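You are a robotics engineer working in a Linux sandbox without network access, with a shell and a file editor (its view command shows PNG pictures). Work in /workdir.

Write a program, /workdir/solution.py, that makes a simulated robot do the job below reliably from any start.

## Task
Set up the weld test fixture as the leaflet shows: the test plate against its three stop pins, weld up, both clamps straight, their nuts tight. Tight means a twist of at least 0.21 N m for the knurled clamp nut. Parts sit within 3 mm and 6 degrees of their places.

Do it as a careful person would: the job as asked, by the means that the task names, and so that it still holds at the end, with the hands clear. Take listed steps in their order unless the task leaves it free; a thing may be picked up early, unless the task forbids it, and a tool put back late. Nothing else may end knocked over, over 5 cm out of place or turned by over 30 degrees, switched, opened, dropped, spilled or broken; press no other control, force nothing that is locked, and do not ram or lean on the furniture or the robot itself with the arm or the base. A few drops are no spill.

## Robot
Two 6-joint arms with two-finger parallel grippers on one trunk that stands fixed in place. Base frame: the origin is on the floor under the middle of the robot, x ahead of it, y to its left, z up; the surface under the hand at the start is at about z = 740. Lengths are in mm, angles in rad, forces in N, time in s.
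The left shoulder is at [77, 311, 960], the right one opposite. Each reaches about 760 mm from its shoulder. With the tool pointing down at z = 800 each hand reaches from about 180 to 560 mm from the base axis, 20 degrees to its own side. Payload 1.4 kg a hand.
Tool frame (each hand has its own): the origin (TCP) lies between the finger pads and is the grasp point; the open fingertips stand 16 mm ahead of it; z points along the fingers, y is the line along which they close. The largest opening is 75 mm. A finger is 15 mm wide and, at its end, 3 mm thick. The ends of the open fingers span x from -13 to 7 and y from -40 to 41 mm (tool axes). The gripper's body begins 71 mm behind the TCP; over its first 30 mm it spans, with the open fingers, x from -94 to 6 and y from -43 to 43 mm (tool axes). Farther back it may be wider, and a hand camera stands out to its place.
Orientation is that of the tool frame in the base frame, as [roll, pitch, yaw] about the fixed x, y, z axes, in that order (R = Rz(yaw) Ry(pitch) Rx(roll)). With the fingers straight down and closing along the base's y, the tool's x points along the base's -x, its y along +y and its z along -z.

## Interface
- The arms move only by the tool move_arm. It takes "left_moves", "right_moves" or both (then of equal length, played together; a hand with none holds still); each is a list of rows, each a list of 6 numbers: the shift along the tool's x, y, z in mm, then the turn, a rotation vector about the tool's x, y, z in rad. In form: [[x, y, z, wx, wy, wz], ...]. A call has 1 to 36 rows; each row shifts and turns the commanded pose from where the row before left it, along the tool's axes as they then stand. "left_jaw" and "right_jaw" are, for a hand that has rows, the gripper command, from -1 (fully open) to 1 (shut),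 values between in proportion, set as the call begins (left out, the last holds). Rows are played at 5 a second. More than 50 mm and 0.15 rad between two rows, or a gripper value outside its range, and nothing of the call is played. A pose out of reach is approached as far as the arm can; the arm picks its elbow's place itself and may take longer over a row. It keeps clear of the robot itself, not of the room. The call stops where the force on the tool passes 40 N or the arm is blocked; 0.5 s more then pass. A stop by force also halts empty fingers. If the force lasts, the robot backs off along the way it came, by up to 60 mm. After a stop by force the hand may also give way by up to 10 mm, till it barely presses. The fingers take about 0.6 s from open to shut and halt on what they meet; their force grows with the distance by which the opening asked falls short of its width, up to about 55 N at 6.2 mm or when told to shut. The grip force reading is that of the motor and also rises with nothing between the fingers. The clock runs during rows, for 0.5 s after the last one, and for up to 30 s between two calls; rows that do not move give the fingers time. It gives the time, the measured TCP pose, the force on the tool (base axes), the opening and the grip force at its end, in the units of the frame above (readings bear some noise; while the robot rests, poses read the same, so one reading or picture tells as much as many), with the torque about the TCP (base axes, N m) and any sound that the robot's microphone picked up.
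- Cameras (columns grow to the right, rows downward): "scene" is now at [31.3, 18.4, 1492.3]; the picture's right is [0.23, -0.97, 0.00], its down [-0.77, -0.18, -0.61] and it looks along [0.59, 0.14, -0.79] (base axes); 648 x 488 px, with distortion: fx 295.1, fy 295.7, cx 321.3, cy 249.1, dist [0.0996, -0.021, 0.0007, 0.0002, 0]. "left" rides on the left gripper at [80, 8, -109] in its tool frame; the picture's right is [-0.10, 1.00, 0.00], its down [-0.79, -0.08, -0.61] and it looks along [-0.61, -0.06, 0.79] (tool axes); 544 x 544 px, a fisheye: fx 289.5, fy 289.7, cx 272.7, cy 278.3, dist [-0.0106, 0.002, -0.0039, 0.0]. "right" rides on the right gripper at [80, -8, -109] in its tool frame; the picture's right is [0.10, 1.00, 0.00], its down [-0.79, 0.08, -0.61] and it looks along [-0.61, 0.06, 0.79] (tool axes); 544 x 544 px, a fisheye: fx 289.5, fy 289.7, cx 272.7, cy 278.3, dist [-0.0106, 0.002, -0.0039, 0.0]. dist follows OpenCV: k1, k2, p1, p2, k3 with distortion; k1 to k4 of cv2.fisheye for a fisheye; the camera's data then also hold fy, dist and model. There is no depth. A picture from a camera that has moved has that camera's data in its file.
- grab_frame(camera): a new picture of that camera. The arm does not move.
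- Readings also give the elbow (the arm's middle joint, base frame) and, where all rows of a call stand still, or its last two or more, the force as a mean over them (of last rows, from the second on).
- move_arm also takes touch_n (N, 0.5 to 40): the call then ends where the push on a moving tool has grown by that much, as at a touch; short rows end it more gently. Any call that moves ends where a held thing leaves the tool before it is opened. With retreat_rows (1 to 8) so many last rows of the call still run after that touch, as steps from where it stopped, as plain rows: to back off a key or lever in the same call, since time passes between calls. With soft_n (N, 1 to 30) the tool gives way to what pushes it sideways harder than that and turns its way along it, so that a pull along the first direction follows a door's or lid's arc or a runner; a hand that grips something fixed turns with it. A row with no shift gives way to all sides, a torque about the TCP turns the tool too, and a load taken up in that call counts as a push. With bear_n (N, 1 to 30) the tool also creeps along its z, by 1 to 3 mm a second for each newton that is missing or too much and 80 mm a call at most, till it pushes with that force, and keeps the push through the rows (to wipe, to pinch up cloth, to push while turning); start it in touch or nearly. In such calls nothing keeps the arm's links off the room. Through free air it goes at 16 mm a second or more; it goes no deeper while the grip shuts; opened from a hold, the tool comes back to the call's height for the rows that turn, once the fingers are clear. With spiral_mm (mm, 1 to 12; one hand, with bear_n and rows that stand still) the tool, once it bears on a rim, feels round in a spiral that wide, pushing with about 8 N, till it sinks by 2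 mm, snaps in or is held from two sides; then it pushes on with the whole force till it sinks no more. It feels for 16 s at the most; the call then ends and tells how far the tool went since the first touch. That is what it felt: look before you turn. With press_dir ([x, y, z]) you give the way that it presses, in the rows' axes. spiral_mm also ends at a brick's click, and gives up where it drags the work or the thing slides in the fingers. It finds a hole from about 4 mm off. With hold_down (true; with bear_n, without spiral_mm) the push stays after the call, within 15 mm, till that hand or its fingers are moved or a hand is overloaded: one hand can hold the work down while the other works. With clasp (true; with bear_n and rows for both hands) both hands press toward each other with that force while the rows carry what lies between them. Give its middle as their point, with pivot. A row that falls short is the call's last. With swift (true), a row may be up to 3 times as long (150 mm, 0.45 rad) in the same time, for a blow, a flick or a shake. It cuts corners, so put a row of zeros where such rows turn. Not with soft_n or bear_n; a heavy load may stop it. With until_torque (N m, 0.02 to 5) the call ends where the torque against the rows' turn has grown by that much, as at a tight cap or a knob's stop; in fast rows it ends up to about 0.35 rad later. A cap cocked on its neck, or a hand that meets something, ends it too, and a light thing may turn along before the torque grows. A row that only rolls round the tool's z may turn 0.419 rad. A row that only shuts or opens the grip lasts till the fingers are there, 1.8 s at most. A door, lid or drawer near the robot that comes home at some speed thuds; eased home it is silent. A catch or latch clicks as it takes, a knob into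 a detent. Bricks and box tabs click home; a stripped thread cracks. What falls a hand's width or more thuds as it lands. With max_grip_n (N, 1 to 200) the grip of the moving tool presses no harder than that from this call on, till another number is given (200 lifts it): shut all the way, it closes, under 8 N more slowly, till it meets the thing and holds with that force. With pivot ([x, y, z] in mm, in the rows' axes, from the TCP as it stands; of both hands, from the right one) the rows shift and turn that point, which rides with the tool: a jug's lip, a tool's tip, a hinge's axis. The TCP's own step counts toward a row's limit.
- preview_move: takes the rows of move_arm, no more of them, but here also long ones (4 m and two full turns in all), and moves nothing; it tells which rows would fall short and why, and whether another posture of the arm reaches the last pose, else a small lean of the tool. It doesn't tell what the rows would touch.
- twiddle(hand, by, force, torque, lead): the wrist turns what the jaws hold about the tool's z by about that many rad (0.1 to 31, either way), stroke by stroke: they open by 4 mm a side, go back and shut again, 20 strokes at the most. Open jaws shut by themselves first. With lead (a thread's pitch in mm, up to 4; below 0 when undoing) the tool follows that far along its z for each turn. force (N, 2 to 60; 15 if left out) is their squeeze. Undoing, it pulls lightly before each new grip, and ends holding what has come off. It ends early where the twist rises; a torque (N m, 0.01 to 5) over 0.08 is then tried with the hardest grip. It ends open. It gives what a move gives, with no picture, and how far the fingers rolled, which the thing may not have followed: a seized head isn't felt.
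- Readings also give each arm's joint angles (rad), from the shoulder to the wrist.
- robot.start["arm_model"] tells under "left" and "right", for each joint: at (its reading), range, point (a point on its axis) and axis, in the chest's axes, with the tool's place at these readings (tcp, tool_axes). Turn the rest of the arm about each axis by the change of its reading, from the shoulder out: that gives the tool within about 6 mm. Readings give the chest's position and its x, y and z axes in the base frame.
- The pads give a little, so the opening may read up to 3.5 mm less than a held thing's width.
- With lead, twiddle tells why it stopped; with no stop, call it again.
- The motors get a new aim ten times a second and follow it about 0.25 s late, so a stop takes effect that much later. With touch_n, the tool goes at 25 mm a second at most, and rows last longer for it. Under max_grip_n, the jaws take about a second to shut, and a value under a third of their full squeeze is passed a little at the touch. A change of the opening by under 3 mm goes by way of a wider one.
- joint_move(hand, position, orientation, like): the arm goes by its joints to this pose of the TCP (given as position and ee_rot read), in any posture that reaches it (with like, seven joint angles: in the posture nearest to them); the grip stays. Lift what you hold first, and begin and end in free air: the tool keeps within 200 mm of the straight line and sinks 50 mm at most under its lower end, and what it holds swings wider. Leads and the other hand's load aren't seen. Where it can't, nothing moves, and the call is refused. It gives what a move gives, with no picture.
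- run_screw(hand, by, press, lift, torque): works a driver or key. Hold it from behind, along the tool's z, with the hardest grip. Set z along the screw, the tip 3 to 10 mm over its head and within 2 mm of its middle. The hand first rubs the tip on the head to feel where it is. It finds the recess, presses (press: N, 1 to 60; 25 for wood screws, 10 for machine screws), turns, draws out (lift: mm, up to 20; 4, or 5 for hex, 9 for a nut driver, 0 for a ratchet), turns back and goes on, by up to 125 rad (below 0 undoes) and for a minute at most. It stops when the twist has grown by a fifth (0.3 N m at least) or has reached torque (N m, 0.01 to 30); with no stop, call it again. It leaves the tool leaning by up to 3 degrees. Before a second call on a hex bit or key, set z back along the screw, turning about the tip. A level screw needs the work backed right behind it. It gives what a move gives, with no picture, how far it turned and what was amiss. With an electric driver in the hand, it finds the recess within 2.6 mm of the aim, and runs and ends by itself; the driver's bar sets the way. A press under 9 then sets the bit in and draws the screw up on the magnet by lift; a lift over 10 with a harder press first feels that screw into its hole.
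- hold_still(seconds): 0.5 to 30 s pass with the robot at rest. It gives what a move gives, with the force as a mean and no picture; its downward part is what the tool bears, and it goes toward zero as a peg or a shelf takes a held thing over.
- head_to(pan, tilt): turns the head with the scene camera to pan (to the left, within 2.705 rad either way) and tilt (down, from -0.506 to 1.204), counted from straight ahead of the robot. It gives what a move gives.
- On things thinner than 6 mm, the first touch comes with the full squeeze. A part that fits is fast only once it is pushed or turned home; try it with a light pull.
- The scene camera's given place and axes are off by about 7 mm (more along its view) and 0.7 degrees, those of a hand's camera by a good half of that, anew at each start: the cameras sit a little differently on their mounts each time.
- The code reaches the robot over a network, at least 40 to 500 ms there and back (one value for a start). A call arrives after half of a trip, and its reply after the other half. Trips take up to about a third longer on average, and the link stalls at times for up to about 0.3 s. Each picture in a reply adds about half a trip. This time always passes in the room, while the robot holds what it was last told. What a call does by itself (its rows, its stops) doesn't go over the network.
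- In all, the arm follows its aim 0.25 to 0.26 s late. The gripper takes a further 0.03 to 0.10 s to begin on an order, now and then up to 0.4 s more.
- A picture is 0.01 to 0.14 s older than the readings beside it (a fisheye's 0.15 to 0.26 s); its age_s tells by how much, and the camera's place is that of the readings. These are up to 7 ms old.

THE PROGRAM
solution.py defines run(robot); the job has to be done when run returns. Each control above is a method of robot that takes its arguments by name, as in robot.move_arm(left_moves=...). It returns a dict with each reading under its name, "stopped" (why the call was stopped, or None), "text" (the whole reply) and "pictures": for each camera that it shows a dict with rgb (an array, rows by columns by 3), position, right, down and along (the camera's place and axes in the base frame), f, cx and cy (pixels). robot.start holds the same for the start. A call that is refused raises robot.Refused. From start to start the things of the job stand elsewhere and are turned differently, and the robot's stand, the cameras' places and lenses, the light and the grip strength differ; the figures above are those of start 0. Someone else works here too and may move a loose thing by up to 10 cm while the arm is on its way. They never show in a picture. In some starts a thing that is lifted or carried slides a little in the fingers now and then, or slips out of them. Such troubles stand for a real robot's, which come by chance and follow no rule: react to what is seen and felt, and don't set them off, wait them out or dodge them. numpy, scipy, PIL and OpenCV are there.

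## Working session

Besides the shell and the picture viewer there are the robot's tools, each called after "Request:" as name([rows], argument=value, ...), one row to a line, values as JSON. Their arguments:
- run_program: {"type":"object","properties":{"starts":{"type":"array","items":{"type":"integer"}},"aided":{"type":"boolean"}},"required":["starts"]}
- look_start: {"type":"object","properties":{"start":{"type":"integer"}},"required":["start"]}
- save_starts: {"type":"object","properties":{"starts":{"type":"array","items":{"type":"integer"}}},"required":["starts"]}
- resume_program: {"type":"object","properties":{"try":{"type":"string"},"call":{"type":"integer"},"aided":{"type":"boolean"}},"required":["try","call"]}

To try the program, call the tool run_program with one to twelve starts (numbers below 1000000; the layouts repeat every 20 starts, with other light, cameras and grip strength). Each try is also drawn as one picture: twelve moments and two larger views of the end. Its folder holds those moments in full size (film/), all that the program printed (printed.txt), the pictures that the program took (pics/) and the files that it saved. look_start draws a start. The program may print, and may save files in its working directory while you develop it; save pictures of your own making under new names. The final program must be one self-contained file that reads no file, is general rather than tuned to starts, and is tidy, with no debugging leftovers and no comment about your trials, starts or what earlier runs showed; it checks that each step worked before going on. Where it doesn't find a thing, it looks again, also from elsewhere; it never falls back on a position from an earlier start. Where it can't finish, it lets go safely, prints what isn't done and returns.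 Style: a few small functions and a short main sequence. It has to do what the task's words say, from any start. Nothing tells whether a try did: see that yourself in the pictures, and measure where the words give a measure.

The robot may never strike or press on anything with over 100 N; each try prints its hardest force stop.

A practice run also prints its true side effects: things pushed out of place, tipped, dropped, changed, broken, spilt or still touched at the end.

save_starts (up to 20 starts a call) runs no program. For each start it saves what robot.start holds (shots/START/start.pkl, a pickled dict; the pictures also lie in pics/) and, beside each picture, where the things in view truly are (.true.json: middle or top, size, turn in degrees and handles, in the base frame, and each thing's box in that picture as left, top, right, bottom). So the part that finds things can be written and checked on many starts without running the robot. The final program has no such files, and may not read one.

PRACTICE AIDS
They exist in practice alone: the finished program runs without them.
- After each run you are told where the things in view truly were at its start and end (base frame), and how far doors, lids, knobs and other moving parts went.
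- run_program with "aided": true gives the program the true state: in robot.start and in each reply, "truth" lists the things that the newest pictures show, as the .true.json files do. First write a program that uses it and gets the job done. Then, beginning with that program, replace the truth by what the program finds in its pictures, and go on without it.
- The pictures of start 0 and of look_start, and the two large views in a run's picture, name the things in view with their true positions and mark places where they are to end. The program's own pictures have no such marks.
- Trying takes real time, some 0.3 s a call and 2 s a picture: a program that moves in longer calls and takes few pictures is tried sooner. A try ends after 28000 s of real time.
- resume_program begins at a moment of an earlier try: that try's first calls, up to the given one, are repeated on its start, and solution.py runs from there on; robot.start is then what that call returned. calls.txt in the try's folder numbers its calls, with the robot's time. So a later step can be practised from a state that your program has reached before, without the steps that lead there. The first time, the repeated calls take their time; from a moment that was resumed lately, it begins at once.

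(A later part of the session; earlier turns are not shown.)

```bash
cd /workdir && cat src/a_geometry.py src/b_models.py src/c_vision.py
```

```text
"""Sets up the weld test fixture in the leaflet's order, guided by the hand cameras."""
import contextlib
import itertools

import cv2
import numpy as np
from scipy.ndimage import gaussian_filter1d, maximum_filter1d
from scipy.spatial.transform import Rotation

DEG = np.pi / 180
UP = np.array([0., 0., 1.])


class Trouble(Exception):
    """A step did not work."""


class Lost(Trouble):
    """A part is not where it was thought to be."""

    def __init__(self, part):
        super().__init__(f"the {part.kind} is not where it was")


# ---------------------------------------------------------------- rigid poses

def pose(R=np.eye(3), p=(0, 0, 0)):
    T = np.zeros(np.broadcast_shapes(np.shape(R)[:-2], np.shape(p)[:-1]) + (4, 4))
    T[..., :3, :3], T[..., :3, 3], T[..., 3, 3] = R, p, 1
    return T


def inv(T):
    return pose(T[:3, :3].T, -T[:3, :3].T @ T[:3, 3])


def apply(T, points):
    return np.asarray(points, float) @ T[:3, :3].T + T[:3, 3]


def rot(vector):
    return cv2.Rodrigues(np.asarray(vector, float))[0]


def rotvec(R):
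    return Rotation.from_matrix(R).as_rotvec()


def norm(v):
    return np.linalg.norm(v, axis=-1)


def unit(v):
    return v / (norm(v)[..., None] + 1e-12)


def best_of(candidates):
    """The candidate whose first entry is the greatest."""
    return max(candidates, key=lambda candidate: candidate[0])


def wrap(angle, period=2 * np.pi):
    return (angle + period / 2) % period - period / 2


def flat(x=0., y=0., z=0., yaw=0.):
    return pose(rot(UP * yaw), (x, y, z))


def yaw_of(T):
    return np.arctan2(T[1, 0], T[0, 0])


def plumb(T):
    return flat(*T[:3, 3], yaw_of(T))


def shifted(T, shift):
    return pose(T[..., :3, :3], T[..., :3, 3] + shift)


def turned(T, turn, about):
    R = rot(turn)
    return pose(R, about - R @ about) @ T


def nudged(T, twist):
    """T shifted and turned along its own axes."""
    return T @ pose(rot(twist[3:]), twist[:3])


def twist_between(A, B):
    D = inv(A) @ B
    return np.r_[D[:3, 3], rotvec(D[:3, :3])]


def aimed(point, heading, tilt):
    """Tool poses with level jaws whose fingers lean from straight down toward the heading."""
    angles = np.stack(np.broadcast_arrays(heading, np.pi - tilt), -1)
    return pose(Rotation.from_euler("ZY", angles.reshape(-1, 2)).as_matrix().reshape(angles.shape[:-1] + (3, 3)), point)


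# ---------------------------------------------------------------- shapes of things

COLOURS = dict(  # of level and of upright faces
    bench=((80, 96, 83), (80, 96, 83)), base=((90, 90, 90), (49, 55, 51)), hole=((32, 32, 32), (32, 32, 32)),
    label=((150, 147, 140), (150, 147, 140)), black=((47, 46, 45), (25, 26, 25)), slot=((12, 12, 12), (12, 12, 12)),
    steel=((100, 101, 100), (50, 58, 52)), stud=((75, 75, 75), (82, 83, 84)), wood=((155, 145, 131), (80, 82, 72)),
    bore=((70, 65, 57), (70, 65, 57)), brass=((110, 85, 38), (80, 61, 26)), blue=((56, 86, 131), (29, 44, 64)),
    rust=((99, 76, 64), (36, 31, 25)), red=((134, 50, 45), (60, 23, 19)), redbore=((45, 12, 9), (45, 12, 9)),
    weld=((78, 72, 70), (66, 60, 58)), yellow=((160, 132, 42), (104, 85, 28)), paper=((150, 150, 146), (150, 150, 146)),
    hand=((45, 45, 45), (28, 29, 28)))
PAINT = {name: 2 * i for i, name in enumerate(COLOURS)}
PALETTE = np.array(list(COLOURS.values()), float).reshape(-1, 3)


def circle(radius, x=0., y=0., sides=20):
    angles = np.arange(sides) * 2 * np.pi / sides
    return np.c_[np.cos(angles), np.sin(angles)] * radius / np.sqrt(np.cos(np.pi / sides)) + (x, y)


def rectangle(x0, x1, y0, y1):
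    return np.array([(x0, y0), (x1, y0), (x1, y1), (x0, y1)], float)


def at_height(outline, z):
    return np.c_[outline, np.full(len(outline), float(z))]


def along_edges(starts, ends, spacing):
    """Points spread along line segments, with their directions and segment numbers."""
    counts = np.maximum(np.round(norm(ends - starts) / spacing), 1).astype(int)
    which = np.repeat(np.arange(len(starts)), counts)
    share = np.concatenate([(np.arange(n) + .5) / n for n in counts])[:, None]
    return starts[which] + share * (ends - starts)[which], unit(ends - starts)[which], which


class Solid:
    """A convex solid spanned over rings of corners."""

    def __init__(self, rings, paint):
        rings, self.paint = np.array(rings, float), PAINT[paint]
        ahead, k = np.roll(rings, -1, 1), rings.shape[1]
        self.corners = rings.reshape(-1, 3)
        self.middle = (self.corners.min(0) + self.corners.max(0)) / 2
        self.radius = norm(self.corners - self.middle).max()
        low, high, low2, high2 = (a.reshape(-1, 3) for a in (rings[:-1], rings[1:], ahead[:-1], ahead[1:]))
        anchors = np.r_[(low + high + low2 + high2) / 4, rings[[0, -1], 0]]
        normals = unit(np.r_[np.cross(high2 - low, high - low2),
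                             [np.cross(r[1] - r[0], r[2] - r[1]) for r in rings[[0, -1]]]])
        self.normals = normals * np.sign(np.sum(normals * (anchors - self.corners.mean(0)), 1))[:, None]
        self.offsets = np.sum(self.normals * anchors, 1)
        sides, n = np.arange(len(low)), len(low)
        faces = np.r_[np.c_[np.r_[[n] * k, sides], np.r_[sides, [n + 1] * k]], np.c_[sides, sides // k * k + (sides - 1) % k]]
        self.points, self.directions, edge = along_edges(np.r_[self.corners, low], np.r_[ahead.reshape(-1, 3), high],
                                                         np.clip(self.radius / 12, 2., 6.))
        self.faces = faces[edge]
        self.sharp = (self.faces.max(1) >= n) | (k < 10)

    def edges(self, eye):
        """Points and directions of the outline and of the creases seen from the eye."""
        facing = (self.normals @ eye > self.offsets)[self.faces].sum(1)
        seen = (facing == 1) | ((facing == 2) & self.sharp)
        return self.points[seen], self.directions[seen]

    def hit(self, eye, rays, up, grow):
        """Distance at which each ray enters the solid, and the paint there."""
        depth, paint, to_middle = np.full(len(rays), np.inf), np.full(len(rays), self.paint), self.middle - eye
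        near = to_middle @ to_middle - (rays @ to_middle) ** 2 < (self.radius + 2 * grow) ** 2
        slope = rays[near] @ self.normals.T + 1e-12
        reach = (self.offsets + grow - self.normals @ eye) / slope
        entries = np.where(slope < 0, reach, -np.inf)
        enter, leave = entries.max(1), np.where(slope > 0, reach, np.inf).min(1)
        depth[near] = np.where((enter < leave) & (enter > 0), enter, np.inf)
        paint[near] += self.normals[entries.argmax(1)] @ up < .8
        return depth, paint

    def distance(self, points):
        return (points @ self.normals.T - self.offsets).max(-1)


def prism(outline, z0, z1, paint):
    return Solid([at_height(outline, z0), at_height(outline, z1)], paint)


def lathe(profile, paint, y=0., sides=20):
    return Solid([at_height(circle(radius, 0, y, sides), z) for radius, z in profile], paint)


def peg(radius, height, paint):
    return [lathe([(radius, 0), (radius, height - .7), (radius - .7, height)], paint),
            lathe([(3.8, -SHANK), (4.6, .8 - SHANK), (4.6, 0)], paint, sides=12)], []


def patch(outline, z, paint):
    """A hole or label, drawn as a film on a level face."""
    film = prism(outline, z - .02, z + .02, paint)
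    film.sharp[:] = False
    return film


class Body:
    """A thing made of solids and patches, with its pose T in the base frame."""

    def __init__(self, kind, solids, patches=(), T=None):
        self.kind, self.solids, self.patches, self.T = kind, list(solids), list(patches), T
        self.holder = None  # the rack or stand that it sits in
        self.last_rest = None  # where it was picked up

    @property
    def middle(self):
        return apply(self.T, self.solids[0].middle)

    def outline(self):
        return np.vstack([s.points[::len(s.points) // 25 + 1] for s in self.solids])

    def edges(self, eye):
        local = apply(inv(self.T), eye)
        points, directions = zip(*(s.edges(local) for s in self.solids + self.patches))
        return apply(self.T, np.vstack(points)), np.vstack(directions) @ self.T[:3, :3].T


def gap(points, things):
    return min(solid.distance(apply(inv(body.T), points)).min() for body in things for solid in body.solids)


BENCH_Z = 740.
BLOCK = 22.  # height of the fixture's base and of both racks; their frames lie in their top faces
SHANK = 12.
PEGS = ("button", "pin", "post")
ROUND = (*PEGS, "washer", "nut")
WIDTH = dict(button=18., pin=14., post=18., plate=50., clamp=22., washer=22.3, nut=32., shield=3.)
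HOLES = dict(button=[(-9, -40), (12, 0), (-9, 40)], pin=[(32.3, -26), (32.3, 26), (-19, 62.3)],
             post=[(0, -106), (0, 106)])
STUD_Y, STUD_TOP = 78., 66.
THREAD_TOP, PITCH = 54.6, 1.5  # where a nut's underside is when its thread takes
SLOT_X, RAIL_TOP = 70.6, 13.
RACK_HOLES = [(x, y) for y in (-25, 25) for x in (-63, -21, 21, 63)]


def bore(z, paint, radius=5.1, x=0., y=0.):
    return patch(circle(radius, x, y, 12), z, paint)


SHAPES = dict(
    fixture=([prism(rectangle(-70, 90, -130, 130), -21.6, 0, "base"),
              prism(rectangle(61.45, 79.6, -83.7, 83.7), 0, RAIL_TOP, "black"),
              *(lathe([(4.95, 0), (4.95, STUD_TOP - 1), (4, STUD_TOP)], "stud", y, 12) for y in (-STUD_Y, STUD_Y))],
             [*(bore(0, "hole", 5.05, *hole) for holes in HOLES.values() for hole in holes),
              patch(rectangle(-62, -47.85, -55.1, 55.1), .62, "label"),
              patch(rectangle(SLOT_X - 1.9, SLOT_X + 1.9, -75.5, 75.5), RAIL_TOP, "slot")]),
    rack=([prism(rectangle(-85, 85, -47, 47), -BLOCK, 0, "wood")], [bore(0, "bore", 5.1, *h) for h in RACK_HOLES]),
    stand=([prism(rectangle(-86, 86, -22, 22), -BLOCK, 0, "wood")], []),
    plate=([prism(rectangle(-55, 55, -25, 25), 0, 12, "rust"),
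            Solid([at_height(rectangle(-5.5, 5.5, -25, 25), 12), at_height(rectangle(-2, 2, -23, 23), 15)], "weld")], []),
    clamp=([prism([(-38, -11), (18, -11), (35, -5.2), (35, 5.2), (18, 11), (-38, 11)], 0, 12, "red")],
           [bore(z, "redbore", 5.7) for z in (0, 12)]),
    washer=([prism(circle(11.15), 0, 8, "steel")], [bore(z, "hole", 5.7) for z in (0, 8)]),
    nut=([lathe([(15.4, 6), (16.2, 6.8), (16.2, 19.2), (15.4, 20)], "black"), lathe([(9.3, 0), (10, .7), (10, 6)], "black")],
         [bore(z, "slot", 5.4) for z in (0, 20)]),
    shield=([prism(rectangle(-75, 75, -1.5, 1.5), 0, 75, "yellow")], [patch(rectangle(-75, 75, -1.5, 1.5), RAIL_TOP + .3, "yellow")]),
    leaflet=([Solid([at_height(rectangle(x, x + 2, -210, 210), z) for x, z in ((0, 0), (140, 265))], "paper")], []),
    trunk=([prism(rectangle(-200, 180, -460, 460), 800, 895, "hand")], []),
    button=peg(9, 14, "black"), pin=peg(7, 23, "brass"), post=peg(9, 26, "blue"))


def make(kind, T=None):
    return Body(kind, *SHAPES[kind], T)


FINGER = [(15.4, -3.6, 0., 2.65), (-1.1, -19.1, 0., 5.7), (-30., -51.7, 2.85, 19.7), (-56., -85., 3., 34.)]
PINCH = np.array([5., 0., 14.])  # between the finger corners that lie lowest when the tool leans forward


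def fingers(opening, tip_paint="hand"):
    solids = []
    for side in (1, -1):
        rings = [at_height(rectangle(x, 6.5, side * (opening / 2 + inner), side * (opening / 2 + outer)), z)
                 for z, x, inner, outer in FINGER]
        solids += [Solid([a, b], paint) for a, b, paint in zip(rings, rings[1:], (tip_paint, tip_paint, "hand"))]
    return solids


def beam(start, end, half):
    across = unit(np.cross(end - start, (.01, .02, 1)))
    ring = rectangle(-half, half, -half, half) @ np.array([across, np.cross(unit(end - start), across)])
    return Solid([start + ring, end + ring], "hand")


# ---------------------------------------------------------------- fitting shapes to pictures

class View:
    """One picture with its lens and the camera's pose T."""

    def __init__(self, picture):
        self.rgb = picture["rgb"].astype(np.float32)
        self.focal = np.array([picture["f"], picture.get("fy", picture["f"])])
        self.centre = np.array([picture["cx"], picture["cy"]])
        self.fisheye = picture.get("model") == "fisheye"
        dist = list(picture.get("dist", [0] * 5))
        self.bend = (dist if self.fisheye else [dist[0], dist[1], dist[4]])[::-1] + [1]
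        axes = np.array([picture["right"], picture["down"], picture["along"]]).T
        self.T = pose(rot(rotvec(axes)), picture["position"])
        self.hands, self.anchored = [], False

    @property
    def eye(self):
        return self.T[:3, 3]

    def project(self, points):
        local = apply(inv(self.T), points)
        off = norm(local[..., :2]) + 1e-9
        t = np.arctan2(off, local[..., 2])
        t = np.minimum(t, 1.5) if self.fisheye else np.tan(np.minimum(t, 1.1))
        return local[..., :2] * (t * np.polyval(self.bend, t * t) / off)[..., None] * self.focal + self.centre

    def rays(self, pixels):
        bent = (np.asarray(pixels, float) - self.centre) / self.focal
        t = norm(bent)
        for _ in range(6):
            t = norm(bent) / np.polyval(self.bend, t * t)
        t = (t if self.fisheye else np.arctan(t))[..., None]
        return np.concatenate([unit(bent) * np.sin(t), np.cos(t)], -1) @ self.T[:3, :3].T

    def shows(self, pixels, border=4):
        inside = np.all((pixels > border) & (pixels < np.array(self.rgb.shape[1::-1]) - 1 - border), -1)
        return inside & (norm((pixels - self.centre) / self.focal) < (1.02 if self.fisheye else 9))

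    def colours(self, pixels):
        return cv2.remap(self.rgb, pixels.astype(np.float32), None, cv2.INTER_CUBIC, borderMode=cv2.BORDER_REPLICATE)


def cast(eye, rays, bodies):
    """Depth and paint of what each ray meets first."""
    depth, paint = np.full(len(rays), np.inf), np.full(len(rays), PAINT["bench"])
    for body in bodies:
        local_eye, local_rays = apply(inv(body.T), eye), rays @ body.T[:3, :3]
        for solid in body.solids + body.patches:
            reach, face = solid.hit(local_eye, local_rays, body.T[2, :3], 1.5 * (body.kind == "hand"))
            paint = np.where(reach < depth, face, paint)
            depth = np.minimum(depth, reach)
    return depth, paint


class Edges:
    """The visible edge points of some bodies, and how edge-like the picture is across each."""
    STEP = .5

    def __init__(self, view, bodies, scene, span):
        points, directions = map(np.vstack, zip(*(b.edges(view.eye) for b in bodies)))
        scene = list(dict.fromkeys([*bodies, *scene, *view.hands]))
        pixels, sight = view.project(points), points - view.eye
        keep = view.shows(pixels) & (cast(view.eye, unit(sight), scene)[0] > norm(sight) - 1.5)
        points, pixels = points[keep], pixels[keep]
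        tangents = view.project(points + directions[keep]) - pixels
        normals = unit(tangents)[:, ::-1] * (1, -1)
        before, after = (cast(view.eye, view.rays(pixels + s * normals), scene)[1] for s in (-1.2, 1.2))
        keep = (before != after) & (np.maximum(before, after) < PAINT["hand"])
        self.view, self.points, self.pixels, self.normals = view, points[keep], pixels[keep], normals[keep]
        self.before, self.after = before[keep], after[keep]
        self.weights = np.minimum(norm(tangents[keep]) / 1.2, 1) * np.where(self.before // 2 == self.after // 2, .4, 1)
        self.offsets = np.arange(-span, span + .1, self.STEP)
        self.score = self.strength = np.zeros((0, len(self.offsets)))
        if keep.any():
            self.rate()

    def rate(self):
        """Scores each offset by its contrast and by how well the colours on both sides fit."""
        offsets = np.arange(self.offsets[0] - 2, self.offsets[-1] + 2.1, self.STEP)
        line = self.pixels[:, None] + offsets[:, None] * self.normals[:, None]
        sideways = (self.normals[:, ::-1] * (1, -1))[:, None]
        profile = np.mean([self.view.colours(line + s * sideways) for s in (-1.5, -.5, .5, 1.5)], 0).clip(0)
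        self.strength = norm(gaussian_filter1d(profile, 1.3, axis=1, order=1))[:, 4:-4] / self.STEP
        logs, palette = np.log(profile + 10), np.log(PALETTE + 10)
        wanted = (palette[self.after] - palette[self.before])[:, None]
        miss = logs[:, 8:] - logs[:, :-8] - wanted
        tint, wanted_tint = (norm(v - v.mean(-1, keepdims=True)) for v in (miss, wanted))
        light = .3 + np.abs(wanted.mean(-1)) * np.where(miss.mean(-1) * wanted.mean(-1) > 0, 1.2, .3) + .4 * wanted_tint
        fit = np.exp(-.5 * (miss.mean(-1) / light) ** 2 - .5 * (tint / (.09 + .4 * wanted_tint + .06 * np.abs(wanted.mean(-1)))) ** 2)
        contrast = self.strength / (profile[:, 4:-4].mean(-1) + 40)
        peak = self.strength >= maximum_filter1d(self.strength, 5, axis=1)
        peak[:, [0, -1]] = False
        self.score = peak * fit * contrast ** 2 / (contrast ** 2 + .05 ** 2)

    def slopes(self, T):
        """How far each edge moves across itself for a twist along the axes of T."""
        moved = (apply(nudged(T, twist * 1e-4) @ inv(T), self.points) for twist in np.eye(6))
        return np.stack([np.sum((self.view.project(m) - self.pixels) * self.normals, 1) for m in moved], 1) * 1e4


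def search(score, weights, offsets, slopes, centre, spread):
    """Coarse search for the twist that lays the most edge points on edges of the picture."""
    random, rows = np.random.default_rng(0), np.arange(len(score))
    best, seeds = centre, centre[None]
    for scale in (1.2, .6, .3, .15, .07):
        blur = max(np.sqrt(np.mean(np.sum((slopes * spread) ** 2, 1))) * scale * .3, .7) / Edges.STEP
        field = np.max([np.roll(score, k, 1) * np.exp(-.5 * (k / blur) ** 2)
                        for k in range(-int(2.5 * blur), int(2.5 * blur) + 1)], 0)
        twists = seeds[random.integers(len(seeds), size=700)] + random.normal(size=(700, 6)) * spread * scale
        twists[0] = best
        columns = np.round((twists @ slopes.T - offsets[0]) / Edges.STEP).astype(int)
        merit = (field[rows, columns.clip(0, len(offsets) - 1)] * (columns >= 0) * (columns < len(offsets))) @ weights
        seeds = twists[np.argsort(.2 * np.sum(((twists - centre) / spread) ** 2, 1) - merit)[:8]]
        best = seeds[0]
    return best


def settle(score, strength, weights, offsets, slopes, twist, centre, spread):
    """Robust least squares on the nearest edges: the twist, its information and each point's agreement."""
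    rows = np.arange(len(score))
    for width in (1.5, 1., .7, .5, .5):
        expected = slopes @ twist
        column = np.argmax(score * np.exp(-.5 * ((offsets - expected[:, None]) / (1.5 * width)) ** 2), 1)
        column = column.clip(1, len(offsets) - 2)
        a, b, c = (strength[rows, column + k] for k in (-1, 0, 1))
        found = offsets[column] + Edges.STEP * np.clip((c - a) / (2 * np.maximum(2 * b - a - c, 1e-6)), -.5, .5)
        trust = weights * score[rows, column] / (1 + ((found - expected) / width) ** 2) ** 2 / .4 ** 2
        information = slopes.T @ (slopes * trust[:, None])
        twist = np.linalg.solve(information + np.diag(spread ** -2.), slopes.T @ (trust * found) + centre / spread ** 2)
    return twist, information, (np.abs(found - slopes @ twist) < 1.) & (score[rows, column] > .2)


class Fit:
    """Moves the bodies, or with of_camera the one view and its hand, until edges and pictures agree."""

    def __init__(self, views, bodies, scene, spread, of_camera=False, frame=None):
        movers = [views[0], *views[0].hands[:1]] if of_camera else bodies
        prior = frame = movers[-1].T if frame is None else frame
        links, spread = [inv(frame) @ m.T for m in movers], np.maximum(spread, 1e-5)
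        self.share, self.count, self.information = 0., 0., np.zeros((6, 6))
        reach = np.max(spread[:3]) + np.max(spread[3:]) * (150 if of_camera else 30)
        nearest = max(min(norm(v.eye - frame[:3, 3]) for v in views), 100)
        for first, span in ((True, int(np.clip(800 * reach / nearest, 5, 45))), (False, 4), (False, 3)):
            sets = [Edges(view, bodies, scene, span) for view in views]
            score, strength, weights = (np.concatenate([getattr(e, name) for e in sets])
                                        for name in ("score", "strength", "weights"))
            if len(weights) < 6:
                break
            slopes = np.vstack([e.slopes(frame) for e in sets]) * (-1 if of_camera else 1)
            centre, offsets = twist_between(frame, prior), sets[0].offsets
            twist = search(score, weights, offsets, slopes, centre, spread) if first else np.zeros(6)
            twist, self.information, agree = settle(score, strength, weights, offsets, slopes, twist, centre, spread)
            frame = nudged(frame, twist)
            for mover, link in zip(movers, links):
                mover.T = frame @ link
            self.count, self.share = weights @ agree, weights @ agree / weights.sum()
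            #D self.sets, self.agree = sets, agree
        self.change = twist_between(prior, frame)
        #D fitted(self, views, bodies, of_camera)
```

```bash
cd /workdir && cat src/d_arm.py src/f_cell.py
```

```text
# ---------------------------------------------------------------- arm kinematics

JOINT_RANGE = np.array([(-2.58, 3.02), (-1.53, 2.05), (.24, 3.05), (-1.53, 1.53), (.04, 3.10), (-2.05, 2.05)])
UPPER_ARM, FOREARM, ELBOW_STRAIGHT, WRIST_LINK = 264., 252.2, .2402, 74.
WRIST_TO_TOOL = np.array([44., 0., 166.4])
FLIP = np.diag([-1., 1, -1])


def forward(q, sign):
    """Tool poses, and the places of elbow, wrist pitch joint, wrist and wrist motor, for joint angles."""
    q = np.moveaxis(np.asarray(q), -1, 0)
    out = np.stack([np.cos(q[0]), -sign * np.sin(q[0]), 0 * q[0]], -1)
    pitch = q[1] + q[2] + q[3]

    def link(length, angle):
        return length * (np.sin(angle)[..., None] * out + np.cos(angle)[..., None] * UP)

    elbow = (60, 300 * sign, 960) + 20 * out + link(UPPER_ARM, q[1])
    knuckle = elbow + link(FOREARM, q[1] + q[2] - ELBOW_STRAIGHT)
    wrist = knuckle + link(WRIST_LINK, pitch)
    R = (Rotation.from_euler("ZYX", np.stack([-sign * q[0], pitch - np.pi, sign * (q[4] - np.pi / 2)], -1))
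         * Rotation.from_rotvec(sign * q[5][..., None] * UP)).as_matrix() @ FLIP
    return pose(R, wrist + R @ WRIST_TO_TOOL), (elbow, knuckle, wrist, wrist + link(75, pitch - np.pi / 2))


def inverse(T, sign, offsets=0.):
    """Joint angles for tool poses, and how far (rad) they stay from limits and full stretch."""
    R = T[..., :3, :3]
    wrist = T[..., :3, 3] - R @ WRIST_TO_TOOL - (60, 300 * sign, 960)
    heading = np.arctan2(wrist[..., 1], wrist[..., 0])
    rest = (Rotation.from_rotvec(-heading[..., None] * UP) * Rotation.from_matrix(R @ FLIP)).as_matrix()
    pitch = np.arctan2(rest[..., 0, 2], rest[..., 2, 2]) + np.pi
    swing, roll = -np.arcsin(rest[..., 1, 2].clip(-1, 1)), np.arctan2(rest[..., 1, 0], rest[..., 1, 1])
    x, z = norm(wrist[..., :2]) - 20 - WRIST_LINK * np.sin(pitch), wrist[..., 2] - WRIST_LINK * np.cos(pitch)
    cosine = (x * x + z * z - UPPER_ARM ** 2 - FOREARM ** 2) / (2 * UPPER_ARM * FOREARM)
    bend = np.arccos(cosine.clip(-1, 1))
    lift = np.arctan2(x, z) - np.arctan2(FOREARM * np.sin(bend), UPPER_ARM + FOREARM * np.cos(bend))
    elbow = bend + ELBOW_STRAIGHT
    q = np.stack([-sign * heading, lift, elbow, pitch - lift - elbow, sign * swing + np.pi / 2, sign * roll], -1) - offsets
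    spare = np.minimum(q - JOINT_RANGE[:, 0], JOINT_RANGE[:, 1] - q) - (.1, .1, .3, .08, .15, .08)
    return q, spare.min(-1) - np.maximum(cosine - 1, 0) * 10


class Calibration:
    """Kalman filter for how the true tool pose differs from the one that the motors report.

    Its state holds joint offsets, shift and lean of the arm's base, sag under weight, a tool offset, a drift that
    fades as the arm moves, and for the first joint, which no weight preloads, the backlash and where it stands in it.
    """
    OFFSET, SHIFT, LEAN, SAG, TOOL, DRIFT = (slice(*ends) for ends in itertools.pairwise((0, 6, 9, 11, 16, 22, 28)))
    BACKLASH, SLACK = 28, 29
    DRIFT_SIZE = np.array([.7, .7, .7, .002, .002, .002])

    def __init__(self, sign):
        self.sign, self.state = sign, np.zeros(30)
        self.state[self.SAG], self.state[self.BACKLASH] = (-.003, -.003, -.003, -.008, -.002), .0025
        self.cov = np.diag(np.r_[.015, .015, .015, .05, .03, .02, 10, 10, 8, .008, .008, .001, .003, .003, .004, .001,
                                 2, 2, 2.5, [.006] * 3, self.DRIFT_SIZE, .0006, .002] ** 2)

    def joint_errors(self, q, state):
        heights = forward(q + np.eye(7, 6, -1) * 1e-3, self.sign)[0][:, 2] @ (-44, 0, -110, 1)
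        levers, sag = (heights[1:] - heights[0]) * 10, state[self.SAG]
        errors = state[self.OFFSET] + np.r_[state[self.SLACK], sag[:4] * levers[1:5], 0]
        errors[4] += sag[4] * np.tanh(levers[4] / .05)
        return errors

    def base(self, state):
        """The base's shift is counted so that joint offsets cancel in the middle of the workspace."""
        middle = np.array([.2, .6, 1.4, .9, 1.57, .2])
        read, true = forward([middle, middle + state[self.OFFSET]], self.sign)[0][:, :3, 3]
        return turned(pose(p=state[self.SHIFT] + read - true), np.r_[state[self.LEAN], 0], read)

    def true_pose(self, reading, change=0.):
        state, q = self.state + change, inverse(reading, self.sign)[0]
        T = forward(q + self.joint_errors(q + state[self.OFFSET], state), self.sign)[0]
        return nudged(self.base(state) @ T, state[self.TOOL] + state[self.DRIFT])

    def joints_for(self, T):
        bare = inv(self.base(self.state)) @ T @ inv(nudged(np.eye(4), self.state[self.TOOL] + self.state[self.DRIFT]))
        return inverse(bare, self.sign, self.state[self.OFFSET])

    def commands_for(self, start, poses):
        """Commands that take up the backlash where the first joint must turn, and else rest in its middle."""
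        commands, yaw = [], self.joints_for(start)[0][0]
        for q in self.joints_for(np.array(poses))[0]:
            way = np.sign(q[0] - yaw) * (abs(q[0] - yaw) > .0007)
            yaw, links = q[0] if way else yaw, q + self.state[self.OFFSET]
            motors = links - self.joint_errors(links, self.state)
            motors[0] = q[0] + way * self.state[self.BACKLASH]
            commands.append(forward(motors, self.sign)[0])
        return commands

    def moved(self, distance, yaw_steps):
        keep = np.exp(-.02 - distance / 100)
        change, noise = np.eye(30), np.zeros(30)
        change[self.DRIFT] *= keep
        noise[self.DRIFT] = self.DRIFT_SIZE * np.sqrt(1 - keep ** 2)
        slack, backlash = self.state[[self.SLACK, self.BACKLASH]]
        noise[self.SLACK] = .0004
        for step in yaw_steps:
            slack -= step
            if abs(slack) > backlash:
                side, noise[self.SLACK] = (.2 * np.sign(step), .002) if abs(step) > .012 else (np.sign(slack), .0005)
                slack, change[self.SLACK] = side * backlash, side * change[self.BACKLASH]
        self.state, self.cov = change @ self.state, change @ self.cov @ change.T + np.diag(noise ** 2)
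        self.state[self.SLACK] = slack

    def slopes(self, reading):
        T = self.true_pose(reading)
        return np.stack([twist_between(T, self.true_pose(reading, d)) for d in np.eye(30) * 1e-4], 1) * 1e4

    def spread(self, reading):
        H = self.slopes(reading)
        return np.sqrt(np.diag(H @ self.cov @ H.T))

    def observe(self, reading, seen, information):
        H = self.slopes(reading)
        noise = np.linalg.inv(information + np.diag([1e-3] * 3 + [10] * 3)) + np.diag([.1] * 3 + [.0005] * 3) ** 2
        gain = self.cov @ H.T @ np.linalg.inv(H @ self.cov @ H.T + noise)
        self.state = self.state + gain @ twist_between(self.true_pose(reading), seen)
        self.cov = self.cov - gain @ H @ self.cov


# ---------------------------------------------------------------- one arm

STILL = [0.] * 6


def rows_between(A, B, step, turn, sign):
    """Rows for move_arm that lead straight from pose A to pose B, slowly where the elbow has much to do."""
    twist, elbow = twist_between(A, B), np.ptp(inverse(np.array([A, B]), sign)[0][:, 2])
    n = int(max(norm(twist[:3]) / step, 220 * elbow / step, norm(twist[3:]) / turn)) + 1
    return [(np.r_[rot(-twist[3:] * i / n) @ twist[:3], twist[3:]] / n).tolist() for i in range(n)]


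class Arm:
    """An arm with its gripper and camera. T is the best estimate of the true tool pose."""

    def __init__(self, robot, side):
        self.robot, self.side, self.sign = robot, side, 1 if side == "left" else -1
        self.calibration, self.shoulder = Calibration(self.sign), np.array([60, 300 * self.sign, 960])
        self.held = self.grip = self.least_opening = self.other = None
        self.take(robot.start)
        self.estimate()
        self.command, self.free_moves, self.settled = self.reading, 0, True
        self.given_mount = self.mount = inv(self.reading) @ View(robot.start["pictures"][side]).T

    def take(self, reply):
        self.reading = pose(Rotation.from_euler("xyz", reply[self.side + "_ee_rot"]).as_matrix(),
                            reply[self.side + "_position"])
        self.force, self.torque = (np.array(reply[self.side + name]) for name in ("_ft_force", "_ft_torque"))
        self.opening, self.stopped = reply[self.side + "_grip_width"], reply["stopped"]

    def estimate(self):
        self.T = self.calibration.true_pose(self.reading)
        if self.held:
            self.held.T = self.T @ self.grip

    def carry(self, view):
        """Sets a view of this hand's camera where the arm now holds it."""
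        self.estimate()
        view.T, view.hands = self.T @ self.mount, [self.body(), self.other.body()]
        return view

    def load(self):
        return apply(self.grip, self.held.outline()) if self.held else None

    def play(self, rows, opening=None, **options):
        """Plays rows from the commanded pose on, and keeps track of that pose."""
        if opening is not None:
            options[self.side + "_jaw"] = float(np.clip(1 - opening / 37.5, -1, 1))
        for start in range(0, len(rows), 36):
            batch, before, self.settled = rows[start:start + 36], self.reading, False
            path = list(itertools.accumulate(np.array(batch), nudged, initial=self.command))
            self.take(self.robot.move_arm(**{self.side + "_moves": batch}, **options))
            self.command = self.reading if self.stopped else path[-1]
            yaws = inverse(np.array([before, *([] if self.stopped else path[1:-1]), self.reading]), self.sign)[0][:, 0]
            self.calibration.moved(sum(norm(row[:3]) + 150 * norm(row[3:]) for row in batch), np.diff(yaws))
            self.estimate()
            if self.stopped:
                self.free_moves = 0
                break
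        if self.held and self.opening < self.least_opening:
            part, self.held = self.held, None
            raise Lost(part)

    def move(self, *poses, step=30., turn=.13, wait=0, rest=0, free=True, **options):
        """Goes straight through true tool poses. In free air the reading corrects the remembered command."""
        aims = [self.command] + self.calibration.commands_for(self.T, poses)
        rows = [row for a, b in itertools.pairwise(aims) for row in rows_between(a, b, step, turn, self.sign)]
        self.play([STILL] * wait + rows + [STILL] * rest, **options)
        if free:
            self.free_moves += 1
            miss = twist_between(self.command, self.reading)
            self.command = nudged(self.command, miss * (.7 if norm(miss[:3]) > 7 else 1 / min(self.free_moves + 1, 15)))

    def follow(self, path):
        """Goes along closely spaced poses, skipping those that a row can span, and slows down at the end."""
        kept = [path[0]]
        for here, ahead in itertools.pairwise(path[1:]):
            twist = twist_between(kept[-1], ahead)
            if norm(twist[:3]) > 25 or norm(twist[3:]) > .11:
                kept.append(here)
        last = twist_between(kept[-1], path[-1])
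        self.move(*kept[1:], *(nudged(kept[-1], last * s) for s in (.65, 1)), rest=1)

    def reach(self, T, step=4.):
        """Moves, then aims beyond the pose by as much as the soft joints fall short of it; gives that aim."""
        aim, short = T, np.zeros(3)
        for _ in range(3):
            aim = shifted(aim, np.clip(.8 * short, (-12, -12, -1), 12))
            self.move(aim, step=step, free=False)
            short = (apply(T, PINCH) - apply(self.T, PINCH)) * (1, 1, .6)
            if norm(short) < 1.5 or self.stopped:
                break
        return aim

    def set_jaws(self, opening, rows=3, **options):
        self.play([STILL] * rows, opening, **options)

    def body(self, T=None):
        """The hand and forearm as solids, for hiding things in pictures and for keeping clear of them."""
        T = self.T if T is None else T
        elbow, knuckle, wrist, motor = (apply(inv(T), p) for p in forward(inverse(T, self.sign)[0], self.sign)[1])
        half = max(self.opening / 2 + 34, 45)
        lens, behind = apply(self.mount, [(0, 0, -.5), (0, 0, -22)])
        return Body("hand", [*fingers(self.opening), prism(rectangle(-94, 8, -half, half), -72, -52, "hand"),
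                             prism(rectangle(-94, 6, -45, 45), -101, -72, "hand"),
                             prism(circle(33, -44, 0, 8), -200, -101, "hand"),
                             beam(lens - 2 * self.mount[:3, 2], behind, 11), beam(behind, np.array([-20., 0, -125]), 5),
                             beam(elbow, knuckle, 40), beam(knuckle, wrist, 48),
                             beam(wrist, 1.45 * motor - .45 * wrist, 40)], T=T)

    def spheres(self, tools, opening):
        """Centres (for each tool pose), radii and wanted clearances of spheres that cover the hand and forearm."""
        rows = []
        for z in (14, 9, 4, -2, -9, -17, -26, -36, -46, -56):
            far, inner, outer = (np.interp(-z, [-f[0] for f in FINGER], [f[i] for f in FINGER]) for i in (1, 2, 3))
            r = min((outer - inner) / 2, 6)
            rows += [(x, side * (opening / 2 + y), z, r) for side in (1, -1)
                     for x in np.linspace(far + r, 6.5 - r, int((6.5 - far) / (5 + r)) + 2)
                     for y in np.linspace(inner + r, outer - r, int((outer - inner) / 12.1) + 1)]
        half = max(opening / 2 + 24, 35)
        rows += [(x, y, -62, 11) for x in np.linspace(-84, -2, 6) for y in np.linspace(-half, half, 8)]
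        rows += [(x, y, -86, 16) for x in np.linspace(-79, -9, 4) for y in np.linspace(-30, 30, 4)]
        rows += [(-44, 0, z, 33) for z in (-115, -140, -166)]
        camera = apply(self.mount, list(itertools.product((-5.5, 5.5), (-5.5, 5.5), (-4, -15))))
        rows += [(*c, 5.5) for c in camera] + [(*c, 7) for c in np.linspace(camera.mean(0), (-20, 0, -125), 10)]
        rows = np.array(rows)
        elbow, knuckle, wrist, motor = forward(inverse(tools, self.sign)[0], self.sign)[1]
        links = np.stack([motor, knuckle, (knuckle + wrist) / 2, .75 * knuckle + .25 * elbow, (knuckle + elbow) / 2], 1)
        centres = np.concatenate([rows[:, :3] @ tools[:, :3, :3].transpose(0, 2, 1) + tools[:, None, :3, 3], links], 1)
        return centres, np.r_[rows[:, 3], [48] * 5], np.r_[np.minimum(1 + .08 * (14 - rows[:, 2]), 10), [15] * 5]


# ---------------------------------------------------------------- seeing and moving in the work cell

def line(A, B, step=12., turn=.1):
    """Poses along the straight way from A to B."""
    twist = twist_between(A, B)
    n = int(max(norm(twist[:3]) / step, norm(twist[3:]) / turn)) + 1
    return np.array([nudged(A, twist * s) for s in np.linspace(0, 1, n + 1)])


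def raised(T, height):
    return shifted(T, UP * height)


class Cell:
    """The robot and what it knows of the things on the bench."""

    def __init__(self, robot):
        self.robot = robot
        self.arms = self.left, self.right = Arm(robot, "left"), Arm(robot, "right")
        self.left.other, self.right.other = self.right, self.left
        self.fixture = make("fixture")
        self.things, self.placed, self.calibrated = [make("trunk", np.eye(4))], [], False
        self.displaced = {}  # where things stood before the work shifted them

    def without(self, *bodies):
        return [b for b in self.things if b not in bodies]

    def scene_picture(self, pan=0.):
        self.robot.head_to(pan=pan, tilt=.95)
        view = View(self.robot.grab_frame(camera="scene")["pictures"]["scene"])
        if self.fixture in self.things:
            self.anchor(view, np.array([12, 12, 3, .002, .002, .012]), self.fixture.T)
        view.hands = [arm.body() for arm in self.arms]
        return view

    def picture(self, arm):
        if not (arm.settled and arm.other.settled):
            reply = self.robot.hold_still(seconds=.5)
            for each in self.arms:
                each.take(reply)
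                each.estimate()
                each.settled = True
        view = View(self.robot.grab_frame(camera=arm.side)["pictures"][arm.side])
        arm.reading = view.T @ inv(arm.given_mount)
        return arm.carry(view)

    def anchor(self, view, spread, frame=None):
        """Corrects the view's pose by the fixture, if that shows well."""
        before = view.T
        fit = Fit([view], [self.fixture], self.things, spread, of_camera=True, frame=frame)
        if fit.share > .5 and fit.count > 40:
            return fit
        view.T = before
        return None

    def look(self, arm):
        """A hand picture; where it shows the fixture, it also calibrates the arm."""
        view = self.picture(arm)
        fit = self.anchor(view, 1.3 * arm.calibration.spread(arm.reading))
        #D was = arm.T
        if fit:
            arm.calibration.observe(arm.reading, view.T @ inv(arm.mount), fit.information)
        view.anchored = bool(fit)
        #D arm.estimate(); note("  look", arm.side, bool(fit) and "%.2f/%d" % (fit.share, fit.count), tw(was, arm.T))
        return arm.carry(view)

    def clearance(self, arm, tools, opening, things, load=None, floor=BENCH_Z):
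        """For each tool pose, the room in mm between each bit of the hand or its load and the things or bench."""
        centres, radii, wanted = arm.spheres(tools, opening)
        radii = radii + wanted
        if load is not None:
            centres = np.concatenate([centres, load @ tools[:, :3, :3].transpose(0, 2, 1) + tools[:, None, :3, 3]], 1)
            radii = np.r_[radii, np.zeros(len(load))]
        room = np.minimum(centres[..., 2] - floor - radii, 25)
        radii = np.broadcast_to(radii, room.shape)
        for body in things:
            local = apply(inv(body.T), centres)
            for solid in body.solids:
                near = norm(local - solid.middle) < solid.radius + radii + room
                room[near] = np.minimum(room[near], solid.distance(local[near]) - radii[near] - 12 * (body.kind == "hand"))
        return room

    def route(self, arm, goal, height):
        """Up to a height, drawn in as far as reach demands, across by the joints, and down to the goal."""
        def top(T):
            inward = unit((arm.shoulder - apply(T, -WRIST_TO_TOOL)) * (1, 1, 0))
            poses = shifted(raised(T, max(height - T[2, 3], 0)), np.outer(range(0, 150, 5), inward))
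            return poses[np.minimum(arm.calibration.joints_for(poses)[1], min(arm.calibration.joints_for(T)[1], 0)).argmax()]

        start = arm.calibration.true_pose(arm.command)
        tops = top(start), top(goal)
        joints = inverse(np.array(tops), arm.sign)[0]
        across = forward(np.linspace(*joints, int(np.abs(joints[1] - joints[0]).max() / .03) + 2), arm.sign)[0]
        return np.concatenate([line(start, tops[0]), across, line(tops[1], goal)])

    def ready_jaws(self, arm, opening):
        """Lifts the hand until nothing is in the fingers' way, and sets their opening."""
        tools = shifted(arm.T, np.outer(range(0, 90, 10), UP))
        room = np.min([self.clearance(arm, tools, width, self.things).min(1) for width in np.linspace(arm.opening, opening, 6)], 0)
        level = np.minimum(room, 4).argmax()
        if level:
            arm.move(tools[level], step=15)
        arm.set_jaws(opening, 2)

    def travel(self, arm, goal, opening=None, make_way=True):
        """Moves by the lowest way that keeps clear of everything; the other arm makes way or is avoided."""
        if opening is not None and abs(opening - arm.opening) > 2:
            self.ready_jaws(arm, opening)
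        things, best = self.without(arm.held) + ([] if make_way else [arm.other.body()]), (-np.inf, None)
        for height in (0, 810, 830, 855, 880, 920, 970, 1030):
            path = self.route(arm, goal, height)
            room = self.clearance(arm, path, arm.opening, things, arm.load()).min(1)
            gone = np.r_[0, np.cumsum(norm(np.diff(path[:, :2, 3], axis=0)))]
            wanted = np.minimum(np.minimum(room[0] + .3 * gone, room[-1] + .3 * (gone[-1] - gone)) - 4, 15)
            spare = arm.calibration.joints_for(path)[1]
            merit = min((room - wanted).min(), 100 * (spare.min() - min(spare[0], spare[-1], 0) + .08))
            best = best_of([best, (merit, path)])
            if merit >= 0:
                break
        #D note("  travel", arm.side, goal[:3, 3], "top %.0f" % best[1][:, 2, 3].max(), "merit %.1f" % best[0])
        if best[0] < -14:
            raise Trouble(f"no free way for the {arm.side} arm")
        if make_way and self.clearance(arm, best[1], arm.opening, [arm.other.body()], arm.load(), floor=0).min() < 8:
            self.park(arm.other)
        arm.follow(best[1])
        if arm.stopped:
            raise Trouble(f"the {arm.side} arm was stopped on its way")

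    def park(self, arm):
        goal = aimed((260, 460 * arm.sign, 990), 0, 0)
        if norm(arm.T[:3, 3] - goal[:3, 3]) > 40:
            self.travel(arm, goal, make_way=False)

    def calibrate(self, arm):
        """Learns where the camera sits by the fingers, and where the arm is by the fixture."""
        views, side = [], arm.sign
        for place, heading, tilt in (((-200, 220, 170), -45, 10), ((-90, 150, 130), -45, 30), ((-130, 50, 130), -10, 35),
                                     ((-40, 170, 130), -60, 50), ((-230, 120, 120), -30, 20), ((-150, 300, 130), -60, 15)):
            self.travel(arm, aimed(apply(self.fixture.T, np.multiply(place, (1, side, 1))), side * heading * DEG, tilt * DEG), 75)
            views.append(self.look(arm))
        if sum(view.anchored for view in views) < 3:
            raise Trouble(f"the {arm.side} camera does not find the fixture")

    def find_mount(self, arm):
        """Fits the open fingers to the hand's own pictures of the bare bench."""
        views = []
        for y in (440, 360):
            self.travel(arm, aimed((330, y * arm.sign, 920), 0, -15 * DEG), 75)
            views.append(self.picture(arm))
            views[-1].T, views[-1].hands = arm.given_mount, []
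        model = Body("fingers", fingers(arm.opening, "black"), T=np.eye(4))
        fit = Fit(views, [model], [], np.array([5, 5, 5, .007, .007, .007]), frame=arm.given_mount)
        #D note("mount", arm.side, "%.2f" % fit.share, fit.change * U6)
        if fit.share > .4:
            arm.mount = inv(model.T) @ arm.given_mount
```

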